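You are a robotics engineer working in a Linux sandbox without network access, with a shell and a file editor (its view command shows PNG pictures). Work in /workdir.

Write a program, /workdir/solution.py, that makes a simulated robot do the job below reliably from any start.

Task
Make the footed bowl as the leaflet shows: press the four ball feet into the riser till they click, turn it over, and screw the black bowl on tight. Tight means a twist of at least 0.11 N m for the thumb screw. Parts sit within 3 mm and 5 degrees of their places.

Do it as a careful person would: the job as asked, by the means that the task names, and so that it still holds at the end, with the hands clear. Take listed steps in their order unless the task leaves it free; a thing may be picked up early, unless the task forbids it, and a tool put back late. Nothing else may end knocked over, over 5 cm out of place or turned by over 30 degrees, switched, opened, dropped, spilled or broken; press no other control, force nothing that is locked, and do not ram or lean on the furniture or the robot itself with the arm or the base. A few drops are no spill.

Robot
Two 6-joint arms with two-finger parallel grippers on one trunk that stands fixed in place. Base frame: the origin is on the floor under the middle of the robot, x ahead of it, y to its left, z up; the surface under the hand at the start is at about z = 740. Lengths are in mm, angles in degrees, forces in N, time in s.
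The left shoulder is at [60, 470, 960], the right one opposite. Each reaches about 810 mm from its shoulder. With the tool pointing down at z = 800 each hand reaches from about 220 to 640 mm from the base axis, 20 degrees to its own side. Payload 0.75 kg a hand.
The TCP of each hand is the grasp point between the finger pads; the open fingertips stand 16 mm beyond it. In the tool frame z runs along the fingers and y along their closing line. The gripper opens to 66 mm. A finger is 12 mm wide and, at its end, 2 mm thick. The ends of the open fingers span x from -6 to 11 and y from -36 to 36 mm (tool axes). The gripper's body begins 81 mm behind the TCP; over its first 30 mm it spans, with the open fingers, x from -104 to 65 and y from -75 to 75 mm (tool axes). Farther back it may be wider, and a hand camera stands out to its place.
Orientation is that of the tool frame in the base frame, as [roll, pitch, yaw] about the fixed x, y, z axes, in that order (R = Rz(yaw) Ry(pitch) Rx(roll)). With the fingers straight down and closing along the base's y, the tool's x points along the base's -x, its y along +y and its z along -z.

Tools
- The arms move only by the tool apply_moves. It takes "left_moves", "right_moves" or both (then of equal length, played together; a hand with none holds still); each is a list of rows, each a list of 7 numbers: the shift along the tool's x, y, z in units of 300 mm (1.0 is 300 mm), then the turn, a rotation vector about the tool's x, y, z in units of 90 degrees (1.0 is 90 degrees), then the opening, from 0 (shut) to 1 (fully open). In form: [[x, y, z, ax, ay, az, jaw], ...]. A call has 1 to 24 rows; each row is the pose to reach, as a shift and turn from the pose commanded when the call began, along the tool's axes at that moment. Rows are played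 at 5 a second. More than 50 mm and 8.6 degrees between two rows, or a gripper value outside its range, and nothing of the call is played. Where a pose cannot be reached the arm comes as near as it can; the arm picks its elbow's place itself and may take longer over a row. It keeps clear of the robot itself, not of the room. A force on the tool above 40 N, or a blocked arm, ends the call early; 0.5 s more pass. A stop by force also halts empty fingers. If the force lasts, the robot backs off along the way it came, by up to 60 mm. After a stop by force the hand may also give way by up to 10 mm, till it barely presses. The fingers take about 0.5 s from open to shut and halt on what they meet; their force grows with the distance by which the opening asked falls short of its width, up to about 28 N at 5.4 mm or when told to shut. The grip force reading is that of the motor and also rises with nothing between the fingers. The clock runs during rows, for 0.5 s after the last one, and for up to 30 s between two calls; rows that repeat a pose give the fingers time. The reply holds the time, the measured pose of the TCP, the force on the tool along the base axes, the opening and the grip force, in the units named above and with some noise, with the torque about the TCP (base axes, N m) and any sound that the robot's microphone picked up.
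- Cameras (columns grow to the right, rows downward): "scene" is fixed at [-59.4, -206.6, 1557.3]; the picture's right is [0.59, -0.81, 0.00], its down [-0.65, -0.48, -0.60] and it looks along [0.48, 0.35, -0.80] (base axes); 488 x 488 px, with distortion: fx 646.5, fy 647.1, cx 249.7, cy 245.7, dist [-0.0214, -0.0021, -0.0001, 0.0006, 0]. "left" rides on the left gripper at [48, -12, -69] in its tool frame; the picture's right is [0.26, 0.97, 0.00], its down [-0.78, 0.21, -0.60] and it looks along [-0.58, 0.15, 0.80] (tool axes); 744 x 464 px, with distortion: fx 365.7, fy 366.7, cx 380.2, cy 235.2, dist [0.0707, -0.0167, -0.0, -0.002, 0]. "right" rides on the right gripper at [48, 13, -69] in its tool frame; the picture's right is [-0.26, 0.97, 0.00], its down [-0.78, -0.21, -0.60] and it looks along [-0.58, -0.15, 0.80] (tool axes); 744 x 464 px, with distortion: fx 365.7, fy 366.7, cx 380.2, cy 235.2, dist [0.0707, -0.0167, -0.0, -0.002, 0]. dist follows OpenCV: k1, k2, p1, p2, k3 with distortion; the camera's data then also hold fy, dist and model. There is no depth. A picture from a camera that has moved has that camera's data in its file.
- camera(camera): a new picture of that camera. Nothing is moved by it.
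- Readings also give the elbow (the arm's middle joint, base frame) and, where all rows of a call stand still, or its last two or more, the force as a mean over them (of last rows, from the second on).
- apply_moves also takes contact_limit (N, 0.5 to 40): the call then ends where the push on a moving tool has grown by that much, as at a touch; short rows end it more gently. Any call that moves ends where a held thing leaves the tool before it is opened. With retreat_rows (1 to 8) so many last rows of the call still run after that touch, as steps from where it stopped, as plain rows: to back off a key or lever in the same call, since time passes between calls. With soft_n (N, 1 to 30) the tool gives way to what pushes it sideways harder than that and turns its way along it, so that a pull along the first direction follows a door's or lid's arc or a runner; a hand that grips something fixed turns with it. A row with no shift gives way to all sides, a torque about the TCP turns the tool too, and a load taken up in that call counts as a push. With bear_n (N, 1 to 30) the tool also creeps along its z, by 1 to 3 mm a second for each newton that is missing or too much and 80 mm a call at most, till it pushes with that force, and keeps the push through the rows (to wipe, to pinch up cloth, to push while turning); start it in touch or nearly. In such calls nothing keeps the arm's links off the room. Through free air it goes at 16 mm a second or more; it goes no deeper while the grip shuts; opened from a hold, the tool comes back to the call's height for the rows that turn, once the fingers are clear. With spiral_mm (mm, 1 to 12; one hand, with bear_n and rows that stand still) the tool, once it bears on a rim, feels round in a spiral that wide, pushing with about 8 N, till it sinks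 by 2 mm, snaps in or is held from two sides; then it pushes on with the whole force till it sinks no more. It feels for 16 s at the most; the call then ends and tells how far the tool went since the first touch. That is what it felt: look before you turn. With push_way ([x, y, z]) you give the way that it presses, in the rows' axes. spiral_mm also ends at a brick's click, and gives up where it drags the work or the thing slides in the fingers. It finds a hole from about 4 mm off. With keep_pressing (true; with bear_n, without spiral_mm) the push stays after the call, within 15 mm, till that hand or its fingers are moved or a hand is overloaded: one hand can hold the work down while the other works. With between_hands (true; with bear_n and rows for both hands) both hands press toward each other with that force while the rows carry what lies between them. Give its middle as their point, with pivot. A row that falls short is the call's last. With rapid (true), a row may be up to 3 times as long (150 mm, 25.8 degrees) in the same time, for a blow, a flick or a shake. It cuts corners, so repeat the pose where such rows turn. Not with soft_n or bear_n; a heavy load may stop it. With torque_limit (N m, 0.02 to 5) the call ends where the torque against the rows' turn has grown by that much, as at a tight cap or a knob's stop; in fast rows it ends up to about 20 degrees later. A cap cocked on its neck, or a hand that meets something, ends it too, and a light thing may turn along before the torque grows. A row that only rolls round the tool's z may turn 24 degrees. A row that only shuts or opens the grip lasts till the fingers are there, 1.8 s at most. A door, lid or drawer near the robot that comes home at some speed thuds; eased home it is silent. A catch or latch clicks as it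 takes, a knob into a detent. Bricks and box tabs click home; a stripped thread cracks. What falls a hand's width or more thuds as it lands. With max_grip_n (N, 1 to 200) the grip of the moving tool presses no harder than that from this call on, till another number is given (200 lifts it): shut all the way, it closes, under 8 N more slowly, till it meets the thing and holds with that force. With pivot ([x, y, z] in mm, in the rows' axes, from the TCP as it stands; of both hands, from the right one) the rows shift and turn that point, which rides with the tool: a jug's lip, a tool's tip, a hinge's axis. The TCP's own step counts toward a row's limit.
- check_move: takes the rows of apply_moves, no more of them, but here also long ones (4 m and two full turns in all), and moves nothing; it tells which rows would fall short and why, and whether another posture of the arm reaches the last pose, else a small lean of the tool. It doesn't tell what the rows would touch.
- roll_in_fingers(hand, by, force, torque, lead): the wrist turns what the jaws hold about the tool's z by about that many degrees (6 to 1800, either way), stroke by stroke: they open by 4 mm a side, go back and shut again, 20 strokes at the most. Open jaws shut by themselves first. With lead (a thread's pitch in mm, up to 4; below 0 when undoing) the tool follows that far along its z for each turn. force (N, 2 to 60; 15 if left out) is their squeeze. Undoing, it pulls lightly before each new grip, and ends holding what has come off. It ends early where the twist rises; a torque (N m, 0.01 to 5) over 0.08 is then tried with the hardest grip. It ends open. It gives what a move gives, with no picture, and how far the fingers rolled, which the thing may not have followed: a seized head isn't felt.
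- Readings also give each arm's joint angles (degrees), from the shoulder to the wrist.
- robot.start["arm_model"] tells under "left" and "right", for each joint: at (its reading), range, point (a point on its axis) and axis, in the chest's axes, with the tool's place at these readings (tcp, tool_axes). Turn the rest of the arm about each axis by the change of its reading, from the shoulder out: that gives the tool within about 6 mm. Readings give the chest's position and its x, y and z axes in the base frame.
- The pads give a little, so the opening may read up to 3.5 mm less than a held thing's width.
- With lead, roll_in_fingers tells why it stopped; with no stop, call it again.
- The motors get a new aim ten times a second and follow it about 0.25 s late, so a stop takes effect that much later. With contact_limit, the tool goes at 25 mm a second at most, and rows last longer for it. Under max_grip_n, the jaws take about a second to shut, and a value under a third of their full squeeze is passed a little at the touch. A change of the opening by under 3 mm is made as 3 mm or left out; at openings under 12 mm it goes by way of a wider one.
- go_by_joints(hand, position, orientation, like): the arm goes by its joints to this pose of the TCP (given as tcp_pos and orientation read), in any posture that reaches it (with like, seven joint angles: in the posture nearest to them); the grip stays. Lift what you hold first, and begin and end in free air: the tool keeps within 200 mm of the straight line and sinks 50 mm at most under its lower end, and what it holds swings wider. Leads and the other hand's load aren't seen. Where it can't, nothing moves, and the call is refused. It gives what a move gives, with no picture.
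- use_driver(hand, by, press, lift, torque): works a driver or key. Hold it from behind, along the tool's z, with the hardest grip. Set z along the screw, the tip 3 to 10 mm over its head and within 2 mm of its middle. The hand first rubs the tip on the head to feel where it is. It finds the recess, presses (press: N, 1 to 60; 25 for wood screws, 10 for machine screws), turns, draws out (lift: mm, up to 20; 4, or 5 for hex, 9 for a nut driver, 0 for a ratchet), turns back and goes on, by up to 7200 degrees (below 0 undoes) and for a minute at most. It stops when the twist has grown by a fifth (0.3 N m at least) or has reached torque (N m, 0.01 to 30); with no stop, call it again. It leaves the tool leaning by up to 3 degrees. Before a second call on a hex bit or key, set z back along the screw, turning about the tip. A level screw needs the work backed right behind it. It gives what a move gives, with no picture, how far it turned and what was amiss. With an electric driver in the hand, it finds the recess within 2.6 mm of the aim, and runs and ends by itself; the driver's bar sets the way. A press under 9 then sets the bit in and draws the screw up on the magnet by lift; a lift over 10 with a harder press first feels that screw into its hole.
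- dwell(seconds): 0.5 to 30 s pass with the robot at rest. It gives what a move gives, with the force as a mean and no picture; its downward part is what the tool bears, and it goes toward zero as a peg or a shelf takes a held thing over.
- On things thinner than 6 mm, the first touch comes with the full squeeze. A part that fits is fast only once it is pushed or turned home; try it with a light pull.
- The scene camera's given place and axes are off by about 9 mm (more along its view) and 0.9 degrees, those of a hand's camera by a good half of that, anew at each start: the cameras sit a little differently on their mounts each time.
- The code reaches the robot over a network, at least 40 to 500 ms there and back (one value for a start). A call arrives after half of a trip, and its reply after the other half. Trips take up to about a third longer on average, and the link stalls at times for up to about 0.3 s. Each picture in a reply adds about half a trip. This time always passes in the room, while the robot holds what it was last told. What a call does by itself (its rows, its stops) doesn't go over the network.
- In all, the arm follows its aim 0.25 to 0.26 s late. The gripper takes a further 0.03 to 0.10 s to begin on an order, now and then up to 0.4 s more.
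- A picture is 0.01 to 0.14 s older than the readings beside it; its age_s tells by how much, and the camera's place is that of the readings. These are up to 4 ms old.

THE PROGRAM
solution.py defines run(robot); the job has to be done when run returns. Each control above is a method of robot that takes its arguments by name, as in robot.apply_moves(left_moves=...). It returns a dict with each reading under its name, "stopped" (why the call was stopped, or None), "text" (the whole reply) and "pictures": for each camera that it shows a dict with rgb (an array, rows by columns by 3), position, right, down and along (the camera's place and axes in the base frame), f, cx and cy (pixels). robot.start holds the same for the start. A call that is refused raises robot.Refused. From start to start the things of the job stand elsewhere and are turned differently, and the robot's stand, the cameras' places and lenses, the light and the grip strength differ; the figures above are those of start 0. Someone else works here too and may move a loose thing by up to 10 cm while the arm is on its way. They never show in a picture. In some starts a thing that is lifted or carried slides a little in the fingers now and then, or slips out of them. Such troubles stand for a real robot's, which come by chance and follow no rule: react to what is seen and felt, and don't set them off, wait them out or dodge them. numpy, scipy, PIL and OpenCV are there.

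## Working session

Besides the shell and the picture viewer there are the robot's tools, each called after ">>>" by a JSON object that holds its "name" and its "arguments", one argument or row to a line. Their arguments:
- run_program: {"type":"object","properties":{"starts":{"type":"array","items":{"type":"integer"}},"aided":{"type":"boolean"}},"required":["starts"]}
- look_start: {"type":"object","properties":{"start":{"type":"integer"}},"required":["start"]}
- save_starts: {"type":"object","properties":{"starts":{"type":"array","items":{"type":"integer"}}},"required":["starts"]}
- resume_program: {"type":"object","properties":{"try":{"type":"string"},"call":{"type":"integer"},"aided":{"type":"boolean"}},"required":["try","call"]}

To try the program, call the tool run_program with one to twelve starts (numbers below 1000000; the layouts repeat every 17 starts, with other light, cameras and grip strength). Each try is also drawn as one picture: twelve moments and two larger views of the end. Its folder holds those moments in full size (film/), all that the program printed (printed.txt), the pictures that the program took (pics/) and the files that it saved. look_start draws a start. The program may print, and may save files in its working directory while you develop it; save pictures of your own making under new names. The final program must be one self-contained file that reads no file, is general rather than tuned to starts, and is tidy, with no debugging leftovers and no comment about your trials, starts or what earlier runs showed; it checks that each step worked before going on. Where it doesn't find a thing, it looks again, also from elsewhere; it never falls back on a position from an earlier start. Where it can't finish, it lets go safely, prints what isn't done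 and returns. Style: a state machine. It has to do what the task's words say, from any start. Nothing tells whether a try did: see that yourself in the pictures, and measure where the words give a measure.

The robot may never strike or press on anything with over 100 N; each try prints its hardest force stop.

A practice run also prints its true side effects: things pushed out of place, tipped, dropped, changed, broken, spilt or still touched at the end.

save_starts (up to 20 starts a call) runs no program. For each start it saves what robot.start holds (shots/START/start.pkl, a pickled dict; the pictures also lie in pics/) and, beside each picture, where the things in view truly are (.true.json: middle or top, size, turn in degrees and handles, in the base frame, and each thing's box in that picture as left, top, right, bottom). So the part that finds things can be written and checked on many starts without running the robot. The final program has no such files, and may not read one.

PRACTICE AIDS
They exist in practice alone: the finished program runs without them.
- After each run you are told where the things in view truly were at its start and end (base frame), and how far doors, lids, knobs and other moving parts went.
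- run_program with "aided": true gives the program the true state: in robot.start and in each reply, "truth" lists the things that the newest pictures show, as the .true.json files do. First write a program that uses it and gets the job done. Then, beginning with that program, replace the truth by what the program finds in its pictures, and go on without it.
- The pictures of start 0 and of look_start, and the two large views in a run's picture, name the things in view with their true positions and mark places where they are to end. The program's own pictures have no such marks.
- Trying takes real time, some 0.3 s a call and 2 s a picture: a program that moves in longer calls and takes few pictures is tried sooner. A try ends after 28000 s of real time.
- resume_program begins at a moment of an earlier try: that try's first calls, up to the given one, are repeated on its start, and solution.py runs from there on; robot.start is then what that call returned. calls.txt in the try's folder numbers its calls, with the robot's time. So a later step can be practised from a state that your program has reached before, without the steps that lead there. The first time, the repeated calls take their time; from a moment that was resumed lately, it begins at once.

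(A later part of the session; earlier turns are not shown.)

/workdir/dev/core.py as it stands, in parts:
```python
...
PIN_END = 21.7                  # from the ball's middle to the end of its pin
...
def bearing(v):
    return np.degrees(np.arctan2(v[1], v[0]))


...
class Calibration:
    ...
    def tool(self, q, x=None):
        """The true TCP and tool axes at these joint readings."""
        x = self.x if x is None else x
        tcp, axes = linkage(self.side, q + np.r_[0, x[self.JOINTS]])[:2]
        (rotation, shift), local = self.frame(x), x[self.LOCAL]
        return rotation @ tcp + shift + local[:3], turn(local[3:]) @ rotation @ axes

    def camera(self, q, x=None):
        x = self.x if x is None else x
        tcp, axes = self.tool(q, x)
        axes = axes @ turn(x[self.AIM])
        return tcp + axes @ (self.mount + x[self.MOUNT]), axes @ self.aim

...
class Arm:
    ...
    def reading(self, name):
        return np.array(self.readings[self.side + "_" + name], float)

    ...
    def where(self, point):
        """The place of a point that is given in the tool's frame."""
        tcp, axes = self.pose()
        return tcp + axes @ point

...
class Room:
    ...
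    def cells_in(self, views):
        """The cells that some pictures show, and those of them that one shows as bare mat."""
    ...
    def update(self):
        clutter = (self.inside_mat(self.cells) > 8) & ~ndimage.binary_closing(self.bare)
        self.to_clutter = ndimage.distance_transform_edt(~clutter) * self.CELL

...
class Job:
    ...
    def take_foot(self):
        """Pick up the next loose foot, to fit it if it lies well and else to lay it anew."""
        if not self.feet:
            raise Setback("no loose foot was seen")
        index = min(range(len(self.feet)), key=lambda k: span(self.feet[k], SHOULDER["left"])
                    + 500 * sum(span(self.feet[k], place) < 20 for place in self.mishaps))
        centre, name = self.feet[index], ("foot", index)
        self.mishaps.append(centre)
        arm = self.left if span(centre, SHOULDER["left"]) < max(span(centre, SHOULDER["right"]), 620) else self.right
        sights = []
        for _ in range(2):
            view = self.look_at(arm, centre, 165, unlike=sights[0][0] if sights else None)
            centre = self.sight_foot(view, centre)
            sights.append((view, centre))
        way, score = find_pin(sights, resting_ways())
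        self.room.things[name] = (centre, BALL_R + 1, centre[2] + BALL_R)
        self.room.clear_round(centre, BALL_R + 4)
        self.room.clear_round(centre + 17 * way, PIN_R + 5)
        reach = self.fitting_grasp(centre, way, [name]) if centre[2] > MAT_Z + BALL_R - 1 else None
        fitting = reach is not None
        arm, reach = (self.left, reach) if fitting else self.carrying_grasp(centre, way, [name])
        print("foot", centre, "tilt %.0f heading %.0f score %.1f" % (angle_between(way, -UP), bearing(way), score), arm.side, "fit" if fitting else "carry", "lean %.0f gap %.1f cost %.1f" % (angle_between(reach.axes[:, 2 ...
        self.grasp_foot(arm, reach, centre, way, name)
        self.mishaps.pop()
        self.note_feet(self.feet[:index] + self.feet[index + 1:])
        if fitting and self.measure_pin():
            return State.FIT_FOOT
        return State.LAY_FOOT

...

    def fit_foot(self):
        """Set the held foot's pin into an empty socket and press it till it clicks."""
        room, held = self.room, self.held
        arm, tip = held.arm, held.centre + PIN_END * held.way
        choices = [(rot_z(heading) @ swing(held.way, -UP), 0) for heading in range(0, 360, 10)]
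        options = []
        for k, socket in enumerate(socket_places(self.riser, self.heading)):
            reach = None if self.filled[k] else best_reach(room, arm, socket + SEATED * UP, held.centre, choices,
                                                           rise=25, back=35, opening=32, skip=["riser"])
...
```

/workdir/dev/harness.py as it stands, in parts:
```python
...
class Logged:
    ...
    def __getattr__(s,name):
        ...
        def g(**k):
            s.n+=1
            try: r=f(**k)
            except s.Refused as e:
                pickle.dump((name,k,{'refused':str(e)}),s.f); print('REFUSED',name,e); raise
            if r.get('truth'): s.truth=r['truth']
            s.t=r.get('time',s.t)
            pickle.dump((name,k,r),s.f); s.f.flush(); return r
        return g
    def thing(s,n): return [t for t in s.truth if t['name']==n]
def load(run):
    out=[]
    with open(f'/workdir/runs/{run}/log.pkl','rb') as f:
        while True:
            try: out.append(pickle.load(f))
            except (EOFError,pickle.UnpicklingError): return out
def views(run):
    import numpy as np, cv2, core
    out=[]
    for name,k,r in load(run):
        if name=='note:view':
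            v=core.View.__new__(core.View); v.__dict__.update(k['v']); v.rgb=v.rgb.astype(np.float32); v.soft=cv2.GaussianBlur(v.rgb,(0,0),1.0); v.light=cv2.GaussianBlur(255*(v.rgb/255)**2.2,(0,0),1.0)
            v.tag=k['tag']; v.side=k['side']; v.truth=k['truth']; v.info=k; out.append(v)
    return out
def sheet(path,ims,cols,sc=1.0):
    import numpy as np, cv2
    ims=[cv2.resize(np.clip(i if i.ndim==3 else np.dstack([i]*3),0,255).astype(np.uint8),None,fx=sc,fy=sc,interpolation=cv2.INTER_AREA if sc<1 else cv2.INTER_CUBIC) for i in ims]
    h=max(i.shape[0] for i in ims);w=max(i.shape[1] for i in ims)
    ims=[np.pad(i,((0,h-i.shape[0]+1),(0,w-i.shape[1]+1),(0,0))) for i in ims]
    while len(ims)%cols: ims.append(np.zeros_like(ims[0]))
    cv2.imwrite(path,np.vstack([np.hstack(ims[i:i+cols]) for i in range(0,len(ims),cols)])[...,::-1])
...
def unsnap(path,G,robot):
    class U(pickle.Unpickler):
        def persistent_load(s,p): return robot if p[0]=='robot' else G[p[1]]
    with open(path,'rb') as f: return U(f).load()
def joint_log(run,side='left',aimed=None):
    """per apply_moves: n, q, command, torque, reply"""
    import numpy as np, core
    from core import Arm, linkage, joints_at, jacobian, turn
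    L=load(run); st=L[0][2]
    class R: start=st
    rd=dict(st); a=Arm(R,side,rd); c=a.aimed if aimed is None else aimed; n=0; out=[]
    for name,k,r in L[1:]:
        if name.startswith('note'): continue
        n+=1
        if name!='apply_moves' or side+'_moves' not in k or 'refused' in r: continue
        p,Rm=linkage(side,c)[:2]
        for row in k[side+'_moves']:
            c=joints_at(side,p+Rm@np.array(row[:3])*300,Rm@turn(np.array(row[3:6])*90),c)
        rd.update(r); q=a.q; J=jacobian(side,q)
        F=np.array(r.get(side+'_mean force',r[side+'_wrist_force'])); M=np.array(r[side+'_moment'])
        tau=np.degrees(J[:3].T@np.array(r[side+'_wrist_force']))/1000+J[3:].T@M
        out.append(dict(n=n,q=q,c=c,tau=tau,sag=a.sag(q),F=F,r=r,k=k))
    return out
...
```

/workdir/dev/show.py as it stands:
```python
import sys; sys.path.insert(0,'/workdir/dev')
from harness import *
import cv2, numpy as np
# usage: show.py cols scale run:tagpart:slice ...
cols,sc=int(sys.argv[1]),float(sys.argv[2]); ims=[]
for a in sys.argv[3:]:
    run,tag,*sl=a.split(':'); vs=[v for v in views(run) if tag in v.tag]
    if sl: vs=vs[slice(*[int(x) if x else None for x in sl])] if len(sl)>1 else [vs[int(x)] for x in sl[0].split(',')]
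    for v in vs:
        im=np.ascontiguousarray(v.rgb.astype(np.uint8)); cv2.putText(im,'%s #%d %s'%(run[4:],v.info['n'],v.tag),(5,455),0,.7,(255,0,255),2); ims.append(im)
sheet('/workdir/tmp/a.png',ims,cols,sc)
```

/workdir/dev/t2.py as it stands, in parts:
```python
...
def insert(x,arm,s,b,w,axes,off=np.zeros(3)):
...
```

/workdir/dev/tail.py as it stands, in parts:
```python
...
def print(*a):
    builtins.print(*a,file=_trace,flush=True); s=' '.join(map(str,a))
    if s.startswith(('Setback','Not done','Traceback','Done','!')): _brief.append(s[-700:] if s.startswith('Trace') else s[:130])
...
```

View /workdir/tmp/a.png

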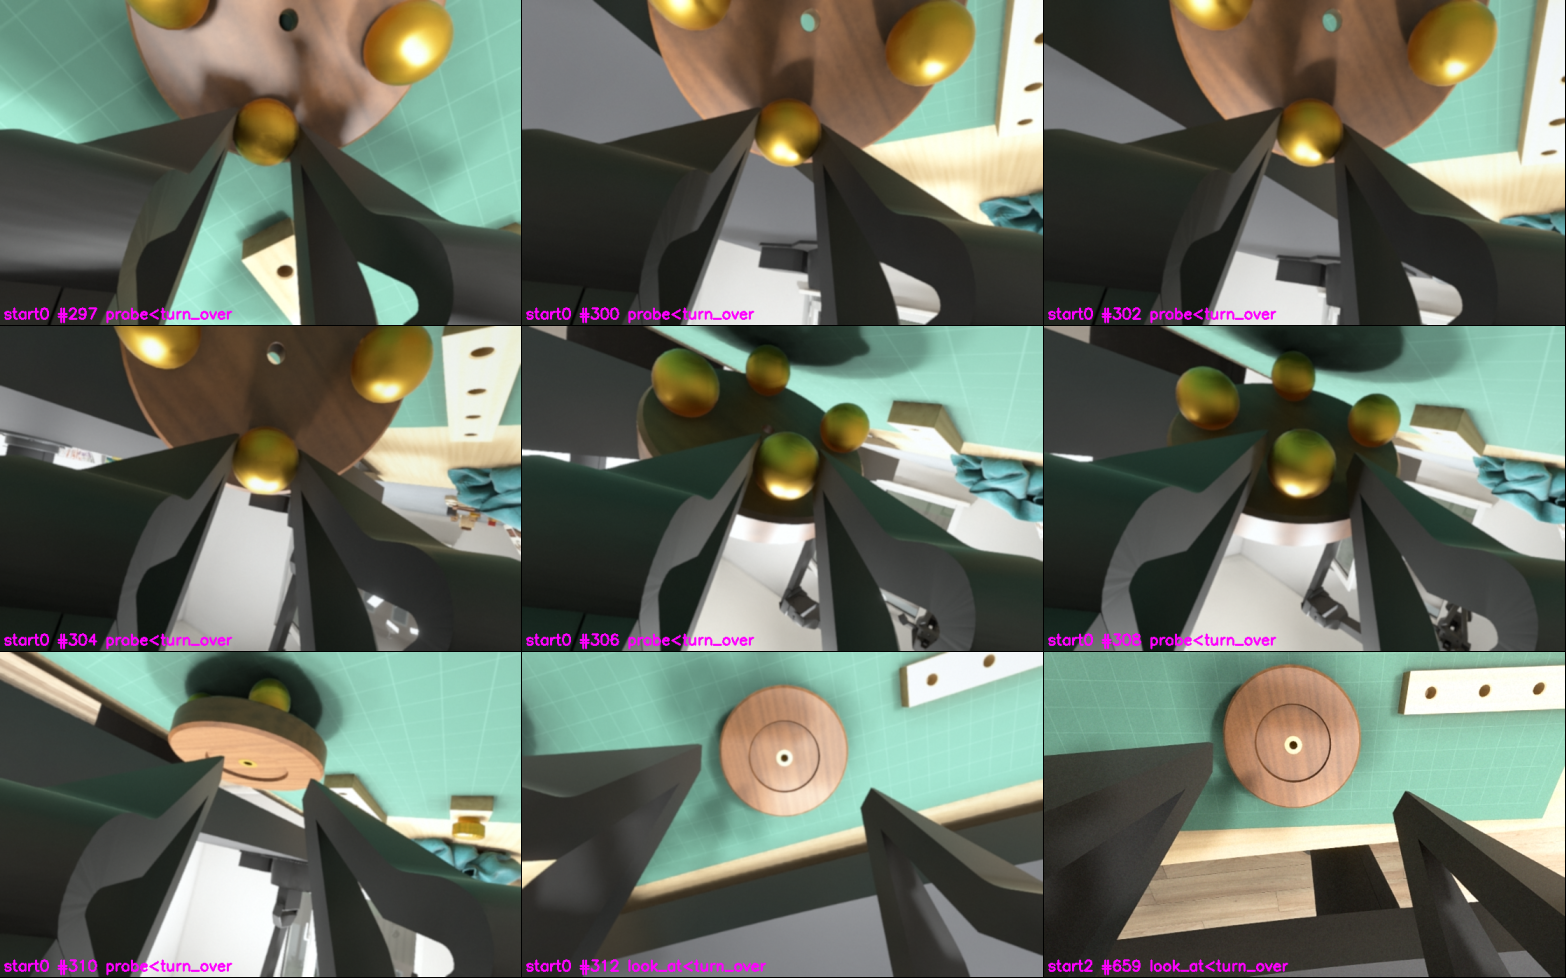

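```bash
cd /workdir/dev && cat > /tmp/a.py <<'E'
import sys; sys.path.insert(0,'/workdir/dev')
from harness import *
import core, glob
from core import *
np.set_printoptions(precision=1,suppress=True,linewidth=170)
run='016_start7'
f=sorted(glob.glob('/workdir/runs/%s/*CHECK_RISER.state'%run))[0]; job=unsnap(f,core.__dict__,None); n=int(f.split('/')[-1][:3])
allv=views(run); vs=[v for v in allv if v.info['n']<=n]
for v in [v for v in allv if v.side=='right'][:22]:
    R,t=v.info['frame']; print(v.info['n'],v.on_grid,v.info['fits'],v.pos,'origin',(R@[400,-100,749]+t), bearing(R[:,0]).round(1), 'final',job.right.cal.camera(v.q)[0])
ims=[]
for v in vs: v.pos,v.axes=getattr(job,v.side).cal.camera(v.q)
(s1,b1),(s2,b2)=[job.room.cells_in([v for v in vs if v.side==s]) for s in('left','right')]
ims.append(np.dstack([s1*80+b1*175,s2*80+b2*175,s2*80+b2*175])[::-1,::-1])
sheet('/workdir/tmp/a.png',[cv2.resize(ims[0].astype(np.uint8),(744,412))]+[v.rgb for v in vs if v.side=='right'],3,.7)
print(job.left.cal.x[:17],job.right.cal.x[:17],sep='\n')
E
python3 /tmp/a.py
```

```text
bash:  3481 Killed                     python3 /tmp/a.py
```

View /workdir/tmp/a.png

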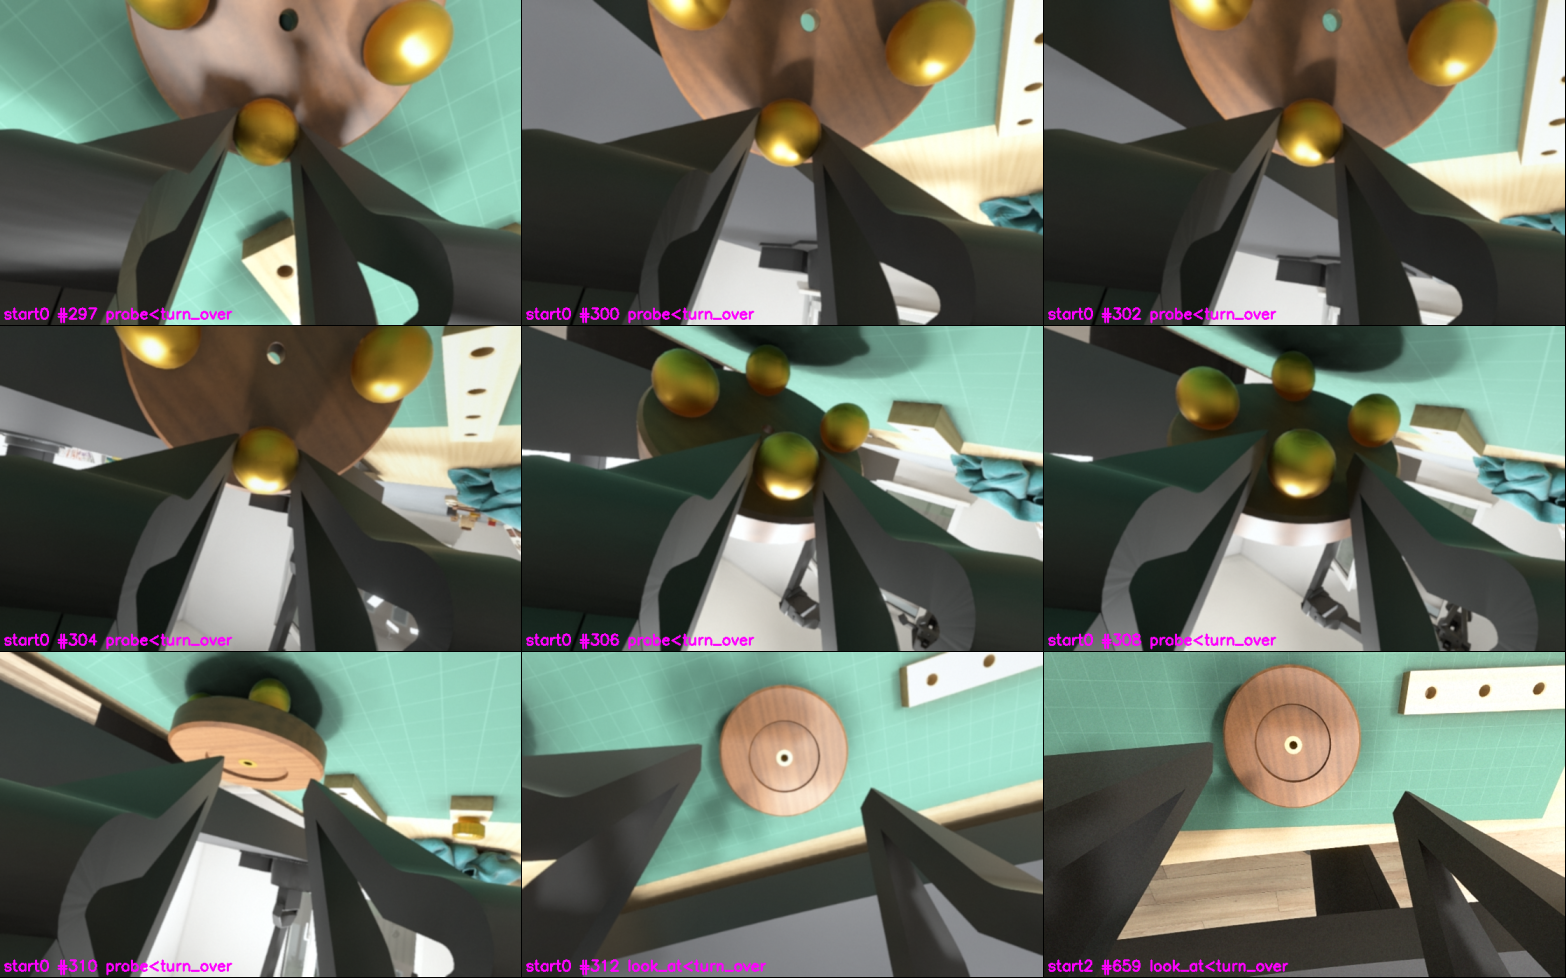

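```bash
cd /workdir && free -m | head -2; cat /sys/fs/cgroup/memory.max 2>/dev/null; nproc; df -h /workdir | tail -1; du -sh runs; python3 - <<'E'
s=open('/workdir/dev/harness.py').read()
a=s.index('def load(run):'); b=s.index('def sheet(')
s=s[:a]+'''def load(run):
    with open(f'/workdir/runs/{run}/log.pkl','rb') as f:
        while True:
            try: yield pickle.load(f)
            except (EOFError,pickle.UnpicklingError): return
def views(run,keep=lambda k:True):
    import numpy as np, cv2, core, functools
    class V(core.View):
        rgb=functools.cached_property(lambda v:v.raw.astype(np.float32))
        soft=functools.cached_property(lambda v:cv2.GaussianBlur(v.rgb,(0,0),1.0))
        light=functools.cached_property(lambda v:cv2.GaussianBlur(255*(v.rgb/255)**2.2,(0,0),1.0))
    out=[]
    for name,k,r in load(run):
        if name=='note:view' and keep(k):
            v=V.__new__(V); d=k.pop('v'); v.raw=d.pop('rgb'); v.__dict__.update(d)
            v.tag=k['tag']; v.side=k['side']; v.truth=k['truth']; v.info=k; out.append(v)
    return out
'''+s[b:]
s=s.replace("pickle.dump((name,k,r),s.f); s.f.flush(); return r","pickle.dump((name,k,{a:b for a,b in r.items() if a!='pictures'}),s.f); s.f.flush(); return r").replace("L=load(run); st","L=list(load(run)); st")
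open('/workdir/dev/harness.py','w').write(s)
E
sed -i 's/vs=\[v for v in views(run) if tag in v.tag\]/vs=views(run,lambda k:tag in k["tag"])/' dev/show.py; rm -rf runs/015_* runs/00[2-8]_* runs/01[0-3]_*; cd dev; python3 /tmp/a.py
```

```text
               total        used        free      shared  buff/cache   available
Mem:            3984         259        3811          13          74        3725
2
/dev/vda        252G  6.2G   76G   8% /
4.7G	runs
22 True (1, 1) [ 356.  -117.5 1096. ] origin [416.8 -88.8 756.2] 4.4 final [ 321.6 -100.7 1094.3]
24 True (2, 2) [ 276.2 -103.5 1087. ] origin [416.5 -94.4 755.8] 3.3 final [ 242.6  -84.6 1084.3]
26 True (3, 3) [ 392.1 -258.7 1035.2] origin [413.1 -99.3 755.5] 3.9 final [ 365.8 -233.  1036.4]
28 True (4, 4) [ 397.4 -133.8 1076.9] origin [403.7 -90.1 755.6] 3.6 final [ 379.8 -115.8 1076.7]
30 False (4, 4) [ 387.1  -97.6 1044.4] origin [403.7 -90.1 755.6] 3.6 final [ 369.8  -81.7 1044.1]
32 True (5, 4) [ 266.5 -106.8 1007.5] origin [401.3 -99.1 752.5] 2.6 final [ 253.1  -87.8 1007.3]
34 False (5, 4) [ 317.  -281.3 1086.7] origin [401.3 -99.1 752.5] 2.6 final [ 312.2 -259.5 1087.9]
36 False (5, 4) [ 321.9 -368.4 1086.6] origin [401.3 -99.1 752.5] 2.6 final [ 320.5 -346.8 1089.3]
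212 True (16, 4) [ 242.7  -83.2 1083.7] origin [387.2 -88.2 747.5] 4.2 final [ 242.   -84.2 1083.4]
214 False (16, 4) [ 340.5 -283.1 1089.3] origin [387.2 -88.2 747.5] 4.2 final [ 340.8 -283.4 1089.1]
216 False (16, 4) [ 428.1 -172.  1089.6] origin [387.2 -88.2 747.5] 4.2 final [ 428.1 -172.  1089.4]
218 True (17, 4) [ 306.7 -110.1 1074.6] origin [387.2 -88.2 747.5] 4.3 final [ 306.4 -110.5 1074.4]
238 True (18, 4) [ 365.5 -233.2 1034.5] origin [386.9 -88.5 747.5] 4.3 final [ 365.  -232.6 1034.8]
240 False (18, 4) [ 284.3 -226.1 1086.8] origin [386.9 -88.5 747.5] 4.3 final [ 284.1 -226.3 1086.7]
242 False (18, 4) [ 290.7 -312.9 1086.6] origin [386.9 -88.5 747.5] 4.3 final [ 290.8 -313.1 1086.5]
244 False (18, 4) [ 386.  -345.5 1083.8] origin [386.9 -88.5 747.5] 4.3 final [ 386.1 -345.5 1083.6]
246 False (18, 4) [ 313.7 -440.9 1084.4] origin [386.9 -88.5 747.5] 4.3 final [ 314.2 -441.1 1084. ]
252 True (19, 4) [341.6 -74.9 906.9] origin [383.7 -96.4 751.4] 4.0 final [342.5 -68.9 911.5]
255 True (20, 4) [ 417.3 -123.9  910.8] origin [382.8 -99.6 752. ] 3.9 final [ 419.6 -117.3  913.7]
257 False (20, 4) [ 353.2 -199.9  832.9] origin [382.8 -99.6 752. ] 3.9 final [ 354.1 -191.   832.8]
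275 True (21, 4) [ 378.  -117.8 1075.4] origin [383.3 -99.2 752.6] 4.0 final [ 378.6 -116.4 1076.7]
277 False (21, 4) [ 312.  -260.8 1089.8] origin [383.3 -99.2 752.6] 4.0 final [ 312.2 -259.3 1086.8]
[ -0.2   0.4   0.    0.2   2.9  -0.1   0.1  -2.3  -2.4   1.9   0.2  -0.3  -0.1  -5.3   9.9 -13.1   0.1]
[ -1.7  -0.4   3.3   2.8   0.9  -1.7  -0.3  -0.9  -1.7  -0.2   0.1   0.4   0.   -4.4  22.2 -18.    7.8]
```

View /workdir/tmp/a.png

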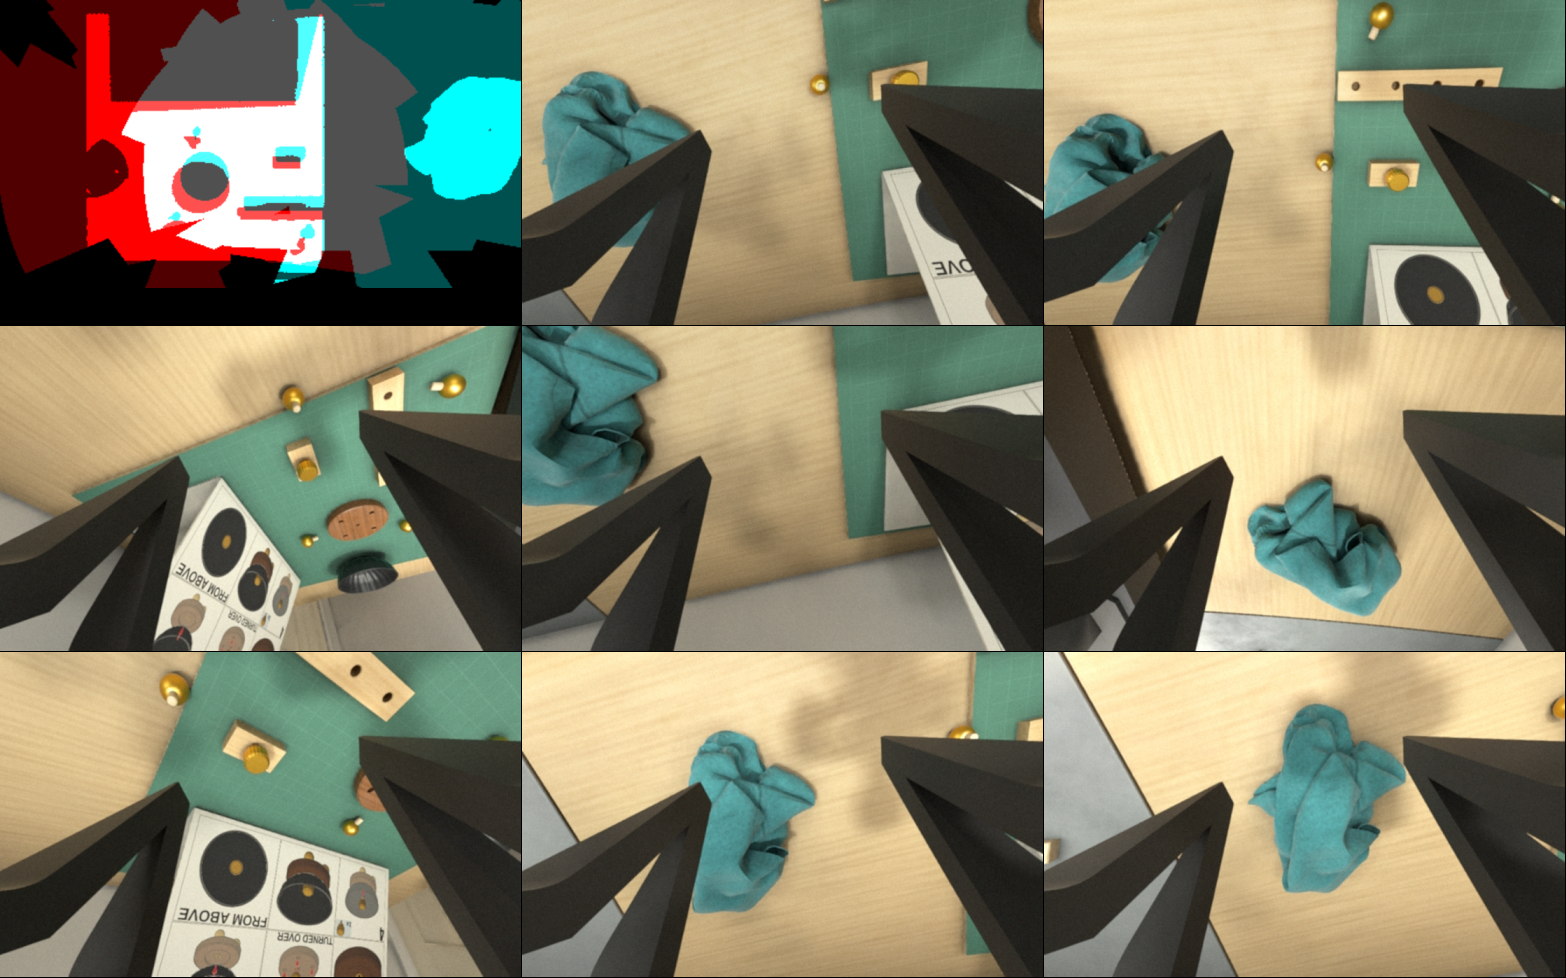

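```bash
cd /workdir && grep -v 'CHECK\|^riser\|views\|^bowl \[' runs/016_start2/trace.txt | cut -c1-130 | awk '!/TAKE_FOOT #|LAY_FOOT #/' | head -75; echo; tail -22 runs/016_start7/trace.txt | cut -c1-130;  grep -v 'CHECK\|^riser\|views\|^bowl \[' runs/016_start0/trace.txt | grep 'in after\|pushed\|match'
```

```text
-- SURVEY #0 t0
match [(-2794, 1, 0), (-1031, 1, -1), (-80, 1, 1)]
gold [ 517.7 -120.7  780. ] [508.5 163.4 761.1] [ 343.1 -146.8  761.1] [ 588.4 -247.5  752.1] [ 437.1 -253.6  752.1]
foot [508.1 163.2 761.1] tilt 83 heading -51 score 2.2 left carry lean 0 gap 13.1 cost 0.2
   held at [4. 0. 9.] 22.4 False
   lay at [490.  170.  761.1] cost 1.1 lean 0 tilt 84 heading 25
foot [492.2 163.9 761.1] tilt 84 heading 29 score 2.0 left carry lean 0 gap 13.0 cost 0.1
   held at [ 3.3 -0.3 10.1] 22.7 True
   lay at [490.  170.  761.1] cost 0.5 lean 0 tilt 84 heading 29
foot [490.1 170.  761.1] tilt 83 heading 29 score 2.2 left fit lean 34 gap 5.3 cost 0.9
   held at [ 3.7  0.2 10.3] 22.7 True
   in hand [ 3.7 -0.  10.3] [ 4.6 -0.3  8.8] alpha 46.9 side -0.8 score 2.6
-- FIT_FOOT #100 t199
   socket [497.   45.6 767. ] [496.7  46.8 767. ] gap 30.0 cost 0.3
   socket [496.7  46.8 767. ] [497.   45.7 767. ] gap 30.0 cost 0.3
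   in after 1 [-0.8  0.3 -4.7]
   pushed 12 True [  0.1  -0.8 -11.4]
foot [ 342.3 -145.6  761.1] tilt 83 heading 122 score 2.0 right carry lean 0 gap 13.1 cost 0.1
   held at [3.2 0.  9.2] 22.4 True
   lay at [340.  -10.  761.1] cost 1.3 lean 0 tilt 83 heading -58
foot [341.  -10.1 761.1] tilt 84 heading -57 score 2.3 left carry lean 0 gap 13.1 cost 0.3
   held at [ 4.6 -0.2  8.6] 22.7 True
   lay at [340.  -10.  761.1] cost 0.5 lean 0 tilt 84 heading -57
foot [339.6 -11.  761.1] tilt 83 heading -57 score 2.1 left carry lean 0 gap 13.1 cost 0.3
   held at [ 5.2 -0.3 10.1] 22.7 True
   lay at [340.  -10.  761.1] cost 0.4 lean 0 tilt 83 heading -57
foot [341.8 -10.7 761.1] tilt 83 heading -57 score 2.1 left carry lean 0 gap 13.1 cost 0.3
   held at [ 4.6 -0.3  8.6] 22.4 True
   lay at [340.  -10.  761.1] cost 0.4 lean 0 tilt 84 heading -57
foot [340.5 -10.1 761.1] tilt 83 heading -57 score 2.1 left carry lean 0 gap 13.1 cost 0.3
   held at [ 5.2 -0.3 10.8] 22.7 True
   lay at [340.  -10.  761.1] cost 0.4 lean 0 tilt 83 heading -57
foot [340.5 -10.  761.1] tilt 83 heading -57 score 2.1 left carry lean 0 gap 13.1 cost 0.3
   held at [4. 0. 9.] 22.7 False
   lay at [340.  -10.  761.1] cost 0.4 lean 0 tilt 83 heading -57
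foot [340.   -9.7 761.1] tilt 83 heading -57 score 2.0 left carry lean 0 gap 13.1 cost 0.3
   held at [4. 0. 9.] 22.7 False
   lay at [340.  -10.  761.1] cost 0.4 lean 0 tilt 83 heading -57
foot [339.1  -9.8 761.1] tilt 83 heading -57 score 2.1 left carry lean 0 gap 13.1 cost 0.3
   held at [ 5.1 -0.3  9.1] 22.7 True
   lay at [340.  -10.  761.1] cost 0.4 lean 0 tilt 83 heading -57
foot [340.3  -9.8 761.1] tilt 83 heading -57 score 2.1 left carry lean 0 gap 13.1 cost 0.3
   held at [ 5.9 -0.3  9.9] 22.7 True
   lay at [340.  -10.  761.1] cost 0.4 lean 0 tilt 83 heading -57
foot [340.2 -10.3 761.1] tilt 82 heading -57 score 2.1 left carry lean 0 gap 13.1 cost 0.3
   held at [ 3.6 -0.2 10.9] 22.7 True
   lay at [340.  -10.  761.1] cost 0.3 lean 0 tilt 82 heading -58
foot [339.5 -15.2 761.1] tilt 73 heading -52 score 1.3 left carry lean 0 gap 13.1 cost 0.3
   held at [ 5.4 -0.6  9.9] 22.7 True
   lay at [340.  -10.  761.1] cost 0.9 lean 0 tilt 74 heading -53
foot [347.4  -5.2 761.1] tilt 67 heading -72 score 2.0 left fit lean 26 gap 12.2 cost -0.3
   held at [ 4.6 -0.1  9.3] 23.0 True
   in hand [ 4.7 -0.2  9.3] [ 5.7 -0.5  7.5] alpha 39.4 side -0.1 score 2.4
-- FIT_FOOT #361 t658
   socket [498.3  98.3 767. ] [497.4  97.9 767. ] gap 8.7 cost 0.2
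   socket [497.4  97.9 767. ] [497.2  97.9 767. ] gap 8.7 cost 0.2
Setback in FIT_FOOT: the hole was not found
-- RECOVER #399 t707
   lay at [400.  140.  761.1] cost 1.7 lean 36 tilt 75 heading 15
-- SURVEY #408 t730
Setback in SURVEY: no free way for the left arm
-- RECOVER #408 t730
-- SURVEY #410 t733
gold [ 588.  -246.5  752.1] [ 517.7 -114.7  780. ] [ 436.  -254.   752.1] [402.4 144.8 761.1]
foot [401.9 144.5 761.1] tilt 70 heading 2 score 1.7 left fit lean 30 gap 12.2 cost -0.4
   held at [ 4.2 -0.2  9.6] 22.7 True
   in hand [ 4.3 -0.2  9.6] [ 5.6 -0.6  7.2] alpha 34.5 side -1.5 score 2.1
-- FIT_FOOT #452 t817
   socket [444.8  44.9 767. ] [445.   45.8 767. ] gap 9.6 cost 0.2
   socket [445.   45.8 767. ] [445.1  45.8 767. ] gap 9.6 cost 0.2
   in after 3 [-0.5  0.4 -5.4]
   pushed 24 True [ -0.4   0.7 -11.4]
foot [ 436.9 -253.9  752.1] tilt 65 heading -109 score 0.4 right carry lean 0 gap 13.1 cost 0.0
   held at [ 2.1 -0.2  9.2] 22.4 True
   lay at [340.  -40.  761.1] cost 2.1 lean 12 tilt 76 heading -64

riser [350. 190. 767.] 0.8655301436781884
bowl [360. 380. 799.] 0.9444444444444444
gold [429.   76.5 761.1] [382.2   6.4 780. ] [398.2  17.8 780. ] [370.3 -88.6 752.1]
-- CHECK_RISER #859 t1435
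riser [349.2 190.3 767. ] 46.0 [False False  True  True] True
-- TAKE_FOOT #862 t1445
foot [428.9  76.5 761.1] tilt 65 heading -115 score 2.1 left fit lean 24 gap 12.3 cost -0.1
   held at [5.  0.1 9. ] 22.6 True
   in hand [ 4.7 -0.   8.9] [ 5.8 -0.5  6.8] alpha 41.1 side -1.6 score 2.4
-- FIT_FOOT #878 t1469
   socket [375.6 217.7 767. ] [375.6 216.7 767. ] gap 8.2 cost 0.1
   socket [375.6 216.7 767. ] [375.6 216.5 767. ] gap 8.2 cost 0.1
   in after 1 [-0.2  0.6 -5.9]
   pushed 15 True [  0.2  -1.3 -11. ]
-- CHECK_RISER #899 t1495
riser [349.2 188.2 767. ] 45.0 [ True False  True  True] True
-- TAKE_FOOT #901 t1499
foot [364.8 -87.5 752.1] tilt 176 heading 112 score 1.7 right carry lean 45 gap 3.7 cost 3.0
   held at [4. 0. 9.] 22.6 False
-- LAY_FOOT #917 t1530
   lay at [340.  -40.  761.1] cost 2.6 lean 45 tilt 86 heading -47
Setback in LAY_FOOT: no free way for the right arm
match [(-3757, 1, 1), (-975, 1, 0), (-100, -2, 1)]
   in after 2 [-2.3 -0.2 -4.2]
   pushed 27 True [  0.2  -1.1 -11.5]
   in after 6 [-0.6  2.8 -5.8]
   pushed 33 True [  2.3  -1.3 -11.3]
   in after 1 [-0.1  0.9 -4. ]
   pushed 30 True [ -0.    0.6 -10.7]
   in after 1 [ 0.5  1.3 -5.2]
   pushed 6 True [  0.4  -1.3 -11.1]
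```

```bash
cd /workdir && cat > /tmp/a.py <<'E'
import sys; sys.path.insert(0,'/workdir/dev')
from harness import *
from core import *
ims=[]
for run in ('016_start2','016_start7','016_start0'):
    vs=views(run,lambda k:k['tag'].startswith(('measure_pin','fit_foot')))
    for v in vs[:9 if run[-1]=='2' else 6]:
        im=np.ascontiguousarray(v.raw[0:260,250:510]); cv2.putText(im,'%s #%d'%(run[9:],v.info['n']),(5,250),0,.6,(255,0,255),2); ims.append(im)
sheet('/workdir/tmp/a.png',ims,6,1.0)
E
python3 /tmp/a.py
```

```text
(no output)
```

View /workdir/tmp/a.png

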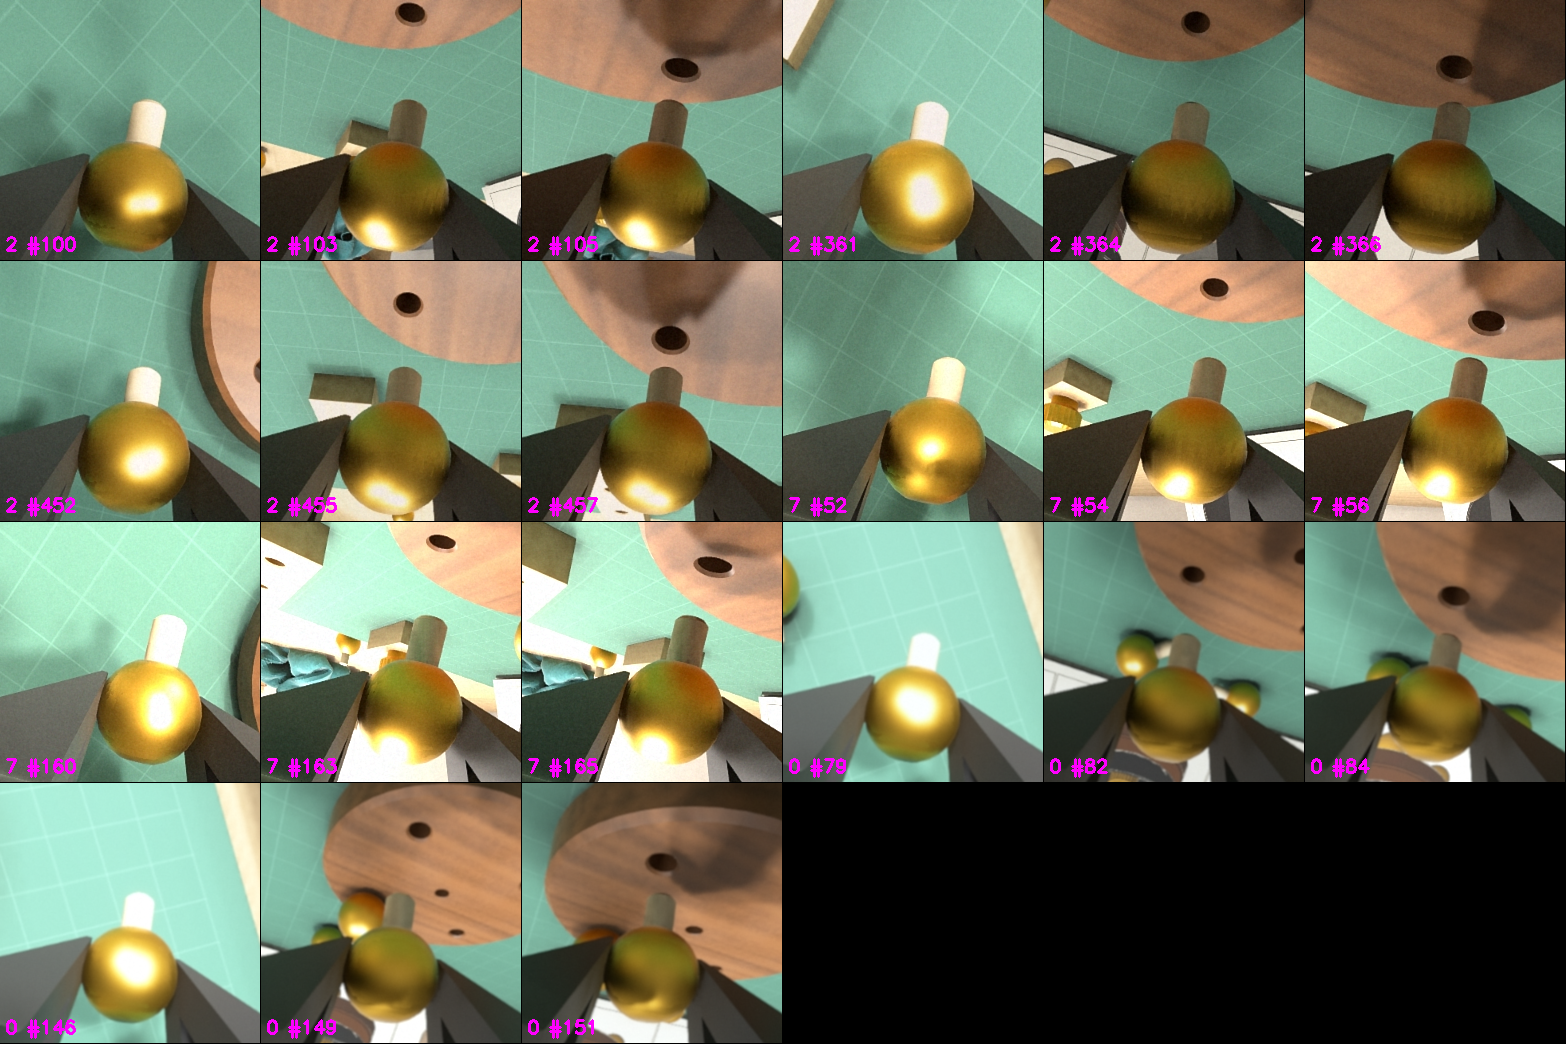

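```bash
cd /workdir && cat > dev/steps.py <<'E'
import sys; sys.path.insert(0,'/workdir/dev')
from harness import *
import core, glob
from core import *
np.set_printoptions(precision=1,suppress=True,linewidth=170)
run,state,a,b=sys.argv[1],sys.argv[2],int(sys.argv[3]),int(sys.argv[4]); ref=np.array(eval(sys.argv[5]),float)
job=unsnap('/workdir/runs/%s/%s.state'%(run,state),core.__dict__,None); h=job.held; arm=h.arm if h else job.left; n=0
tip=np.array(eval(sys.argv[6]),float) if len(sys.argv)>6 else h.centre+PIN_END*h.way
for name,k,r in load(run):
    if name=='note:view' and a-3<=n<=b:
        v=k['v']; p,R=v['tool']; p0,R0=arm.cal.tool(v['q']); corr=p+R@tip-p0-R0@tip; print('  look',v['on_grid'],'corr',corr,[(t['name'][:5],t['centre'],t['tilt']) for t in k['truth'] or [] if t['name'] in('round riser',)]); ref2=ref-corr
    if name=='start' or name.startswith('note'): continue
    n+=1
    if 'left_tcp_pos' in r: arm.readings.update(r)
    if a<=n<=b and name!='camera': print(n,arm.where(tip)-ref2,'F',arm.reading('wrist_force'),'q',arm.q,arm.width,r['stopped'] or '',[l for l in r['text'].split('\n') if l.startswith('heard')] or '')
E
python3 dev/steps.py 016_start2 361_FIT_FOOT 364 401 '[497.2,97.9,767]'
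```

```text
  look True corr [-0.  0. -0.] [('round', [478.0, 78.0, 758.0], 0)]
  look True corr [ 0.4 -0.1 -0.1] [('round', [478.0, 78.0, 758.0], 0)]
365 [-0.5  0.9 11.7] F [-2.8  3.2  1.2] q [ 50.1  43.   81.9 -49.7  42.4  88.3] 23.0  
  look True corr [ 0.1 -0.   0.2] [('round', [478.0, 78.0, 758.0], 0)]
367 [-0.1  0.8  7.3] F [-2.7  1.3  1.8] q [ 50.1  43.6  81.9 -50.3  42.   89.1] 23.0  
368 [0.1 1.1 5.1] F [-2.3  2.5  0.2] q [ 50.   43.9  81.9 -50.6  41.8  89.4] 23.0  
369 [0.2 0.6 1.8] F [-3.3  2.5  1.1] q [ 50.   44.3  81.6 -50.4  41.8  89.4] 23.0  
370 [-0.1 -0.3  0.5] F [-2.3  3.1  2.2] q [ 50.1  44.6  81.4 -50.3  41.8  89.8] 23.0  
371 [-0.1 -0.6  0.5] F [-2.1  3.   1.4] q [ 50.1  44.6  81.3 -50.2  41.8  89.8] 23.0  
372 [ 0.2 -1.1 -0.3] F [-1.3  2.2  1.3] q [ 50.2  44.7  81.3 -50.7  41.7  90.1] 23.0  
373 [ 1.1 -1.7 -0.5] F [-1.7  1.8  1.7] q [ 50.2  44.8  81.4 -51.2  41.4  90.5] 23.0  
374 [ 0.5 -1.2 -0.4] F [-0.2  0.7  4. ] q [ 50.2  44.8  81.3 -51.2  41.8  90.7] 23.0  
375 [-0.7 -0.4 -0.6] F [ 3.6 -4.3  2. ] q [ 50.4  44.8  81.5 -51.3  42.2  91.2] 23.0  
376 [-1.3 -0.3 -0.6] F [-0.3  2.2  4.1] q [ 50.4  44.8  81.5 -51.1  42.3  90.6] 23.0  
377 [-0.6 -0.3 -0.7] F [-4.4  3.6  6.5] q [ 50.3  44.9  81.1 -50.6  42.4  89.6] 23.0  
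378 [ 1.1 -0.8 -0.9] F [-4.3  2.3  5.3] q [ 50.3  45.1  81.  -51.3  42.2  89.9] 22.7  
379 [ 1.3 -0.7 -0.9] F [ 0.7 -4.2  1.6] q [ 50.2  44.9  81.4 -51.6  41.7  90.5] 22.7  
380 [ 1.   1.4 -0.9] F [ 1.7 -4.8  1.1] q [ 50.2  44.8  81.7 -51.9  41.9  90.9] 22.7  
381 [ 0.2  2.2 -0.9] F [ 3.7 -3.8  1.4] q [ 50.2  44.7  81.7 -51.6  42.1  90.8] 22.7  
382 [-1.   3.1 -0.8] F [ 3.8 -4.4  1.5] q [ 50.2  44.4  82.3 -52.   41.9  91.5] 22.7  
383 [-1.3  3.1 -0.9] F [-1.6  4.5  5.3] q [ 50.2  44.5  82.1 -51.6  42.1  91.4] 22.7  
384 [-1.4  2.6 -0.8] F [-3.4  5.8  5.7] q [ 50.2  44.4  82.2 -51.3  41.9  90.9] 22.7  
385 [-1.1 -0.9 -1.1] F [-2.4  4.6  7.9] q [ 50.2  44.6  81.7 -50.8  41.5  90.6] 22.7  
386 [-0.8 -1.8 -1.2] F [-3.2  5.6  7.8] q [ 50.1  44.6  81.6 -50.5  41.3  90.6] 22.7  
387 [ 0.3 -3.3 -1.4] F [-4.4  4.9  7.6] q [ 50.   44.9  81.1 -49.8  41.2  90.3] 22.4  
388 [ 1.2 -3.9 -1.3] F [-5.2  4.5  7.4] q [ 50.   45.1  80.6 -49.6  41.5  90. ] 22.4  
389 [ 1.3 -3.8 -1.3] F [-3.1  2.   7.1] q [ 50.   45.1  80.5 -49.5  41.6  90. ] 22.4  
390 [ 1.1 -3.4 -1.3] F [ 2.5 -3.3  1.1] q [ 50.1  45.1  80.5 -49.5  41.8  89.3] 22.4  
391 [ 1.  -1.7 -1.3] F [ 0.3 -2.7  2.9] q [ 50.   45.   80.8 -50.   41.8  89.7] 22.4  
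392 [ 1.7  0.7 -1.4] F [ 1.3 -4.1 -0.1] q [ 50.   45.   81.2 -51.1  41.8  90.1] 22.4  
393 [ 2.   1.7 -1.4] F [ 2.  -5.2  1.5] q [ 50.1  45.   81.4 -51.7  41.9  90.3] 22.4  
394 [ 1.8  3.  -1.5] F [ 2.6 -5.1  0.2] q [ 50.   44.8  82.  -52.3  41.6  90.7] 22.4  
395 [ 0.6  4.  -1.1] F [ 4.3 -4.4  0.2] q [ 50.   44.5  82.3 -52.3  41.6  90.8] 22.4  
396 [ 0.5  4.1 -1.1] F [ 4.1 -4.   1.1] q [ 50.   44.5  82.4 -52.3  41.5  90.9] 22.4  
397 [-0.7  4.  -1.4] F [ 4.4 -3.2  1.4] q [ 50.1  44.4  82.6 -52.   41.5  91.2] 22.4  
398 [-1.5  3.8 -1.3] F [ 3.8 -0.5  1.8] q [ 50.   44.3  82.6 -51.5  41.5  91. ] 22.4  
399 [-1.9  3.6 -1.2] F [0.3 1.9 2.8] q [ 50.   44.2  82.7 -51.3  41.4  91.4] 22.4  
400 [-3.5  3.8 45.8] F [-0.8  0.4 -1.8] q [ 50.1  38.8  82.4 -46.7  45.2  84.8] 22.4  
401 [-45.4  32.2 105.4] F [ 2.4 -3.7 -1.5] q [ 54.6  25.2  98.4 -50.7  43.1 -25.3] 22.4  
```

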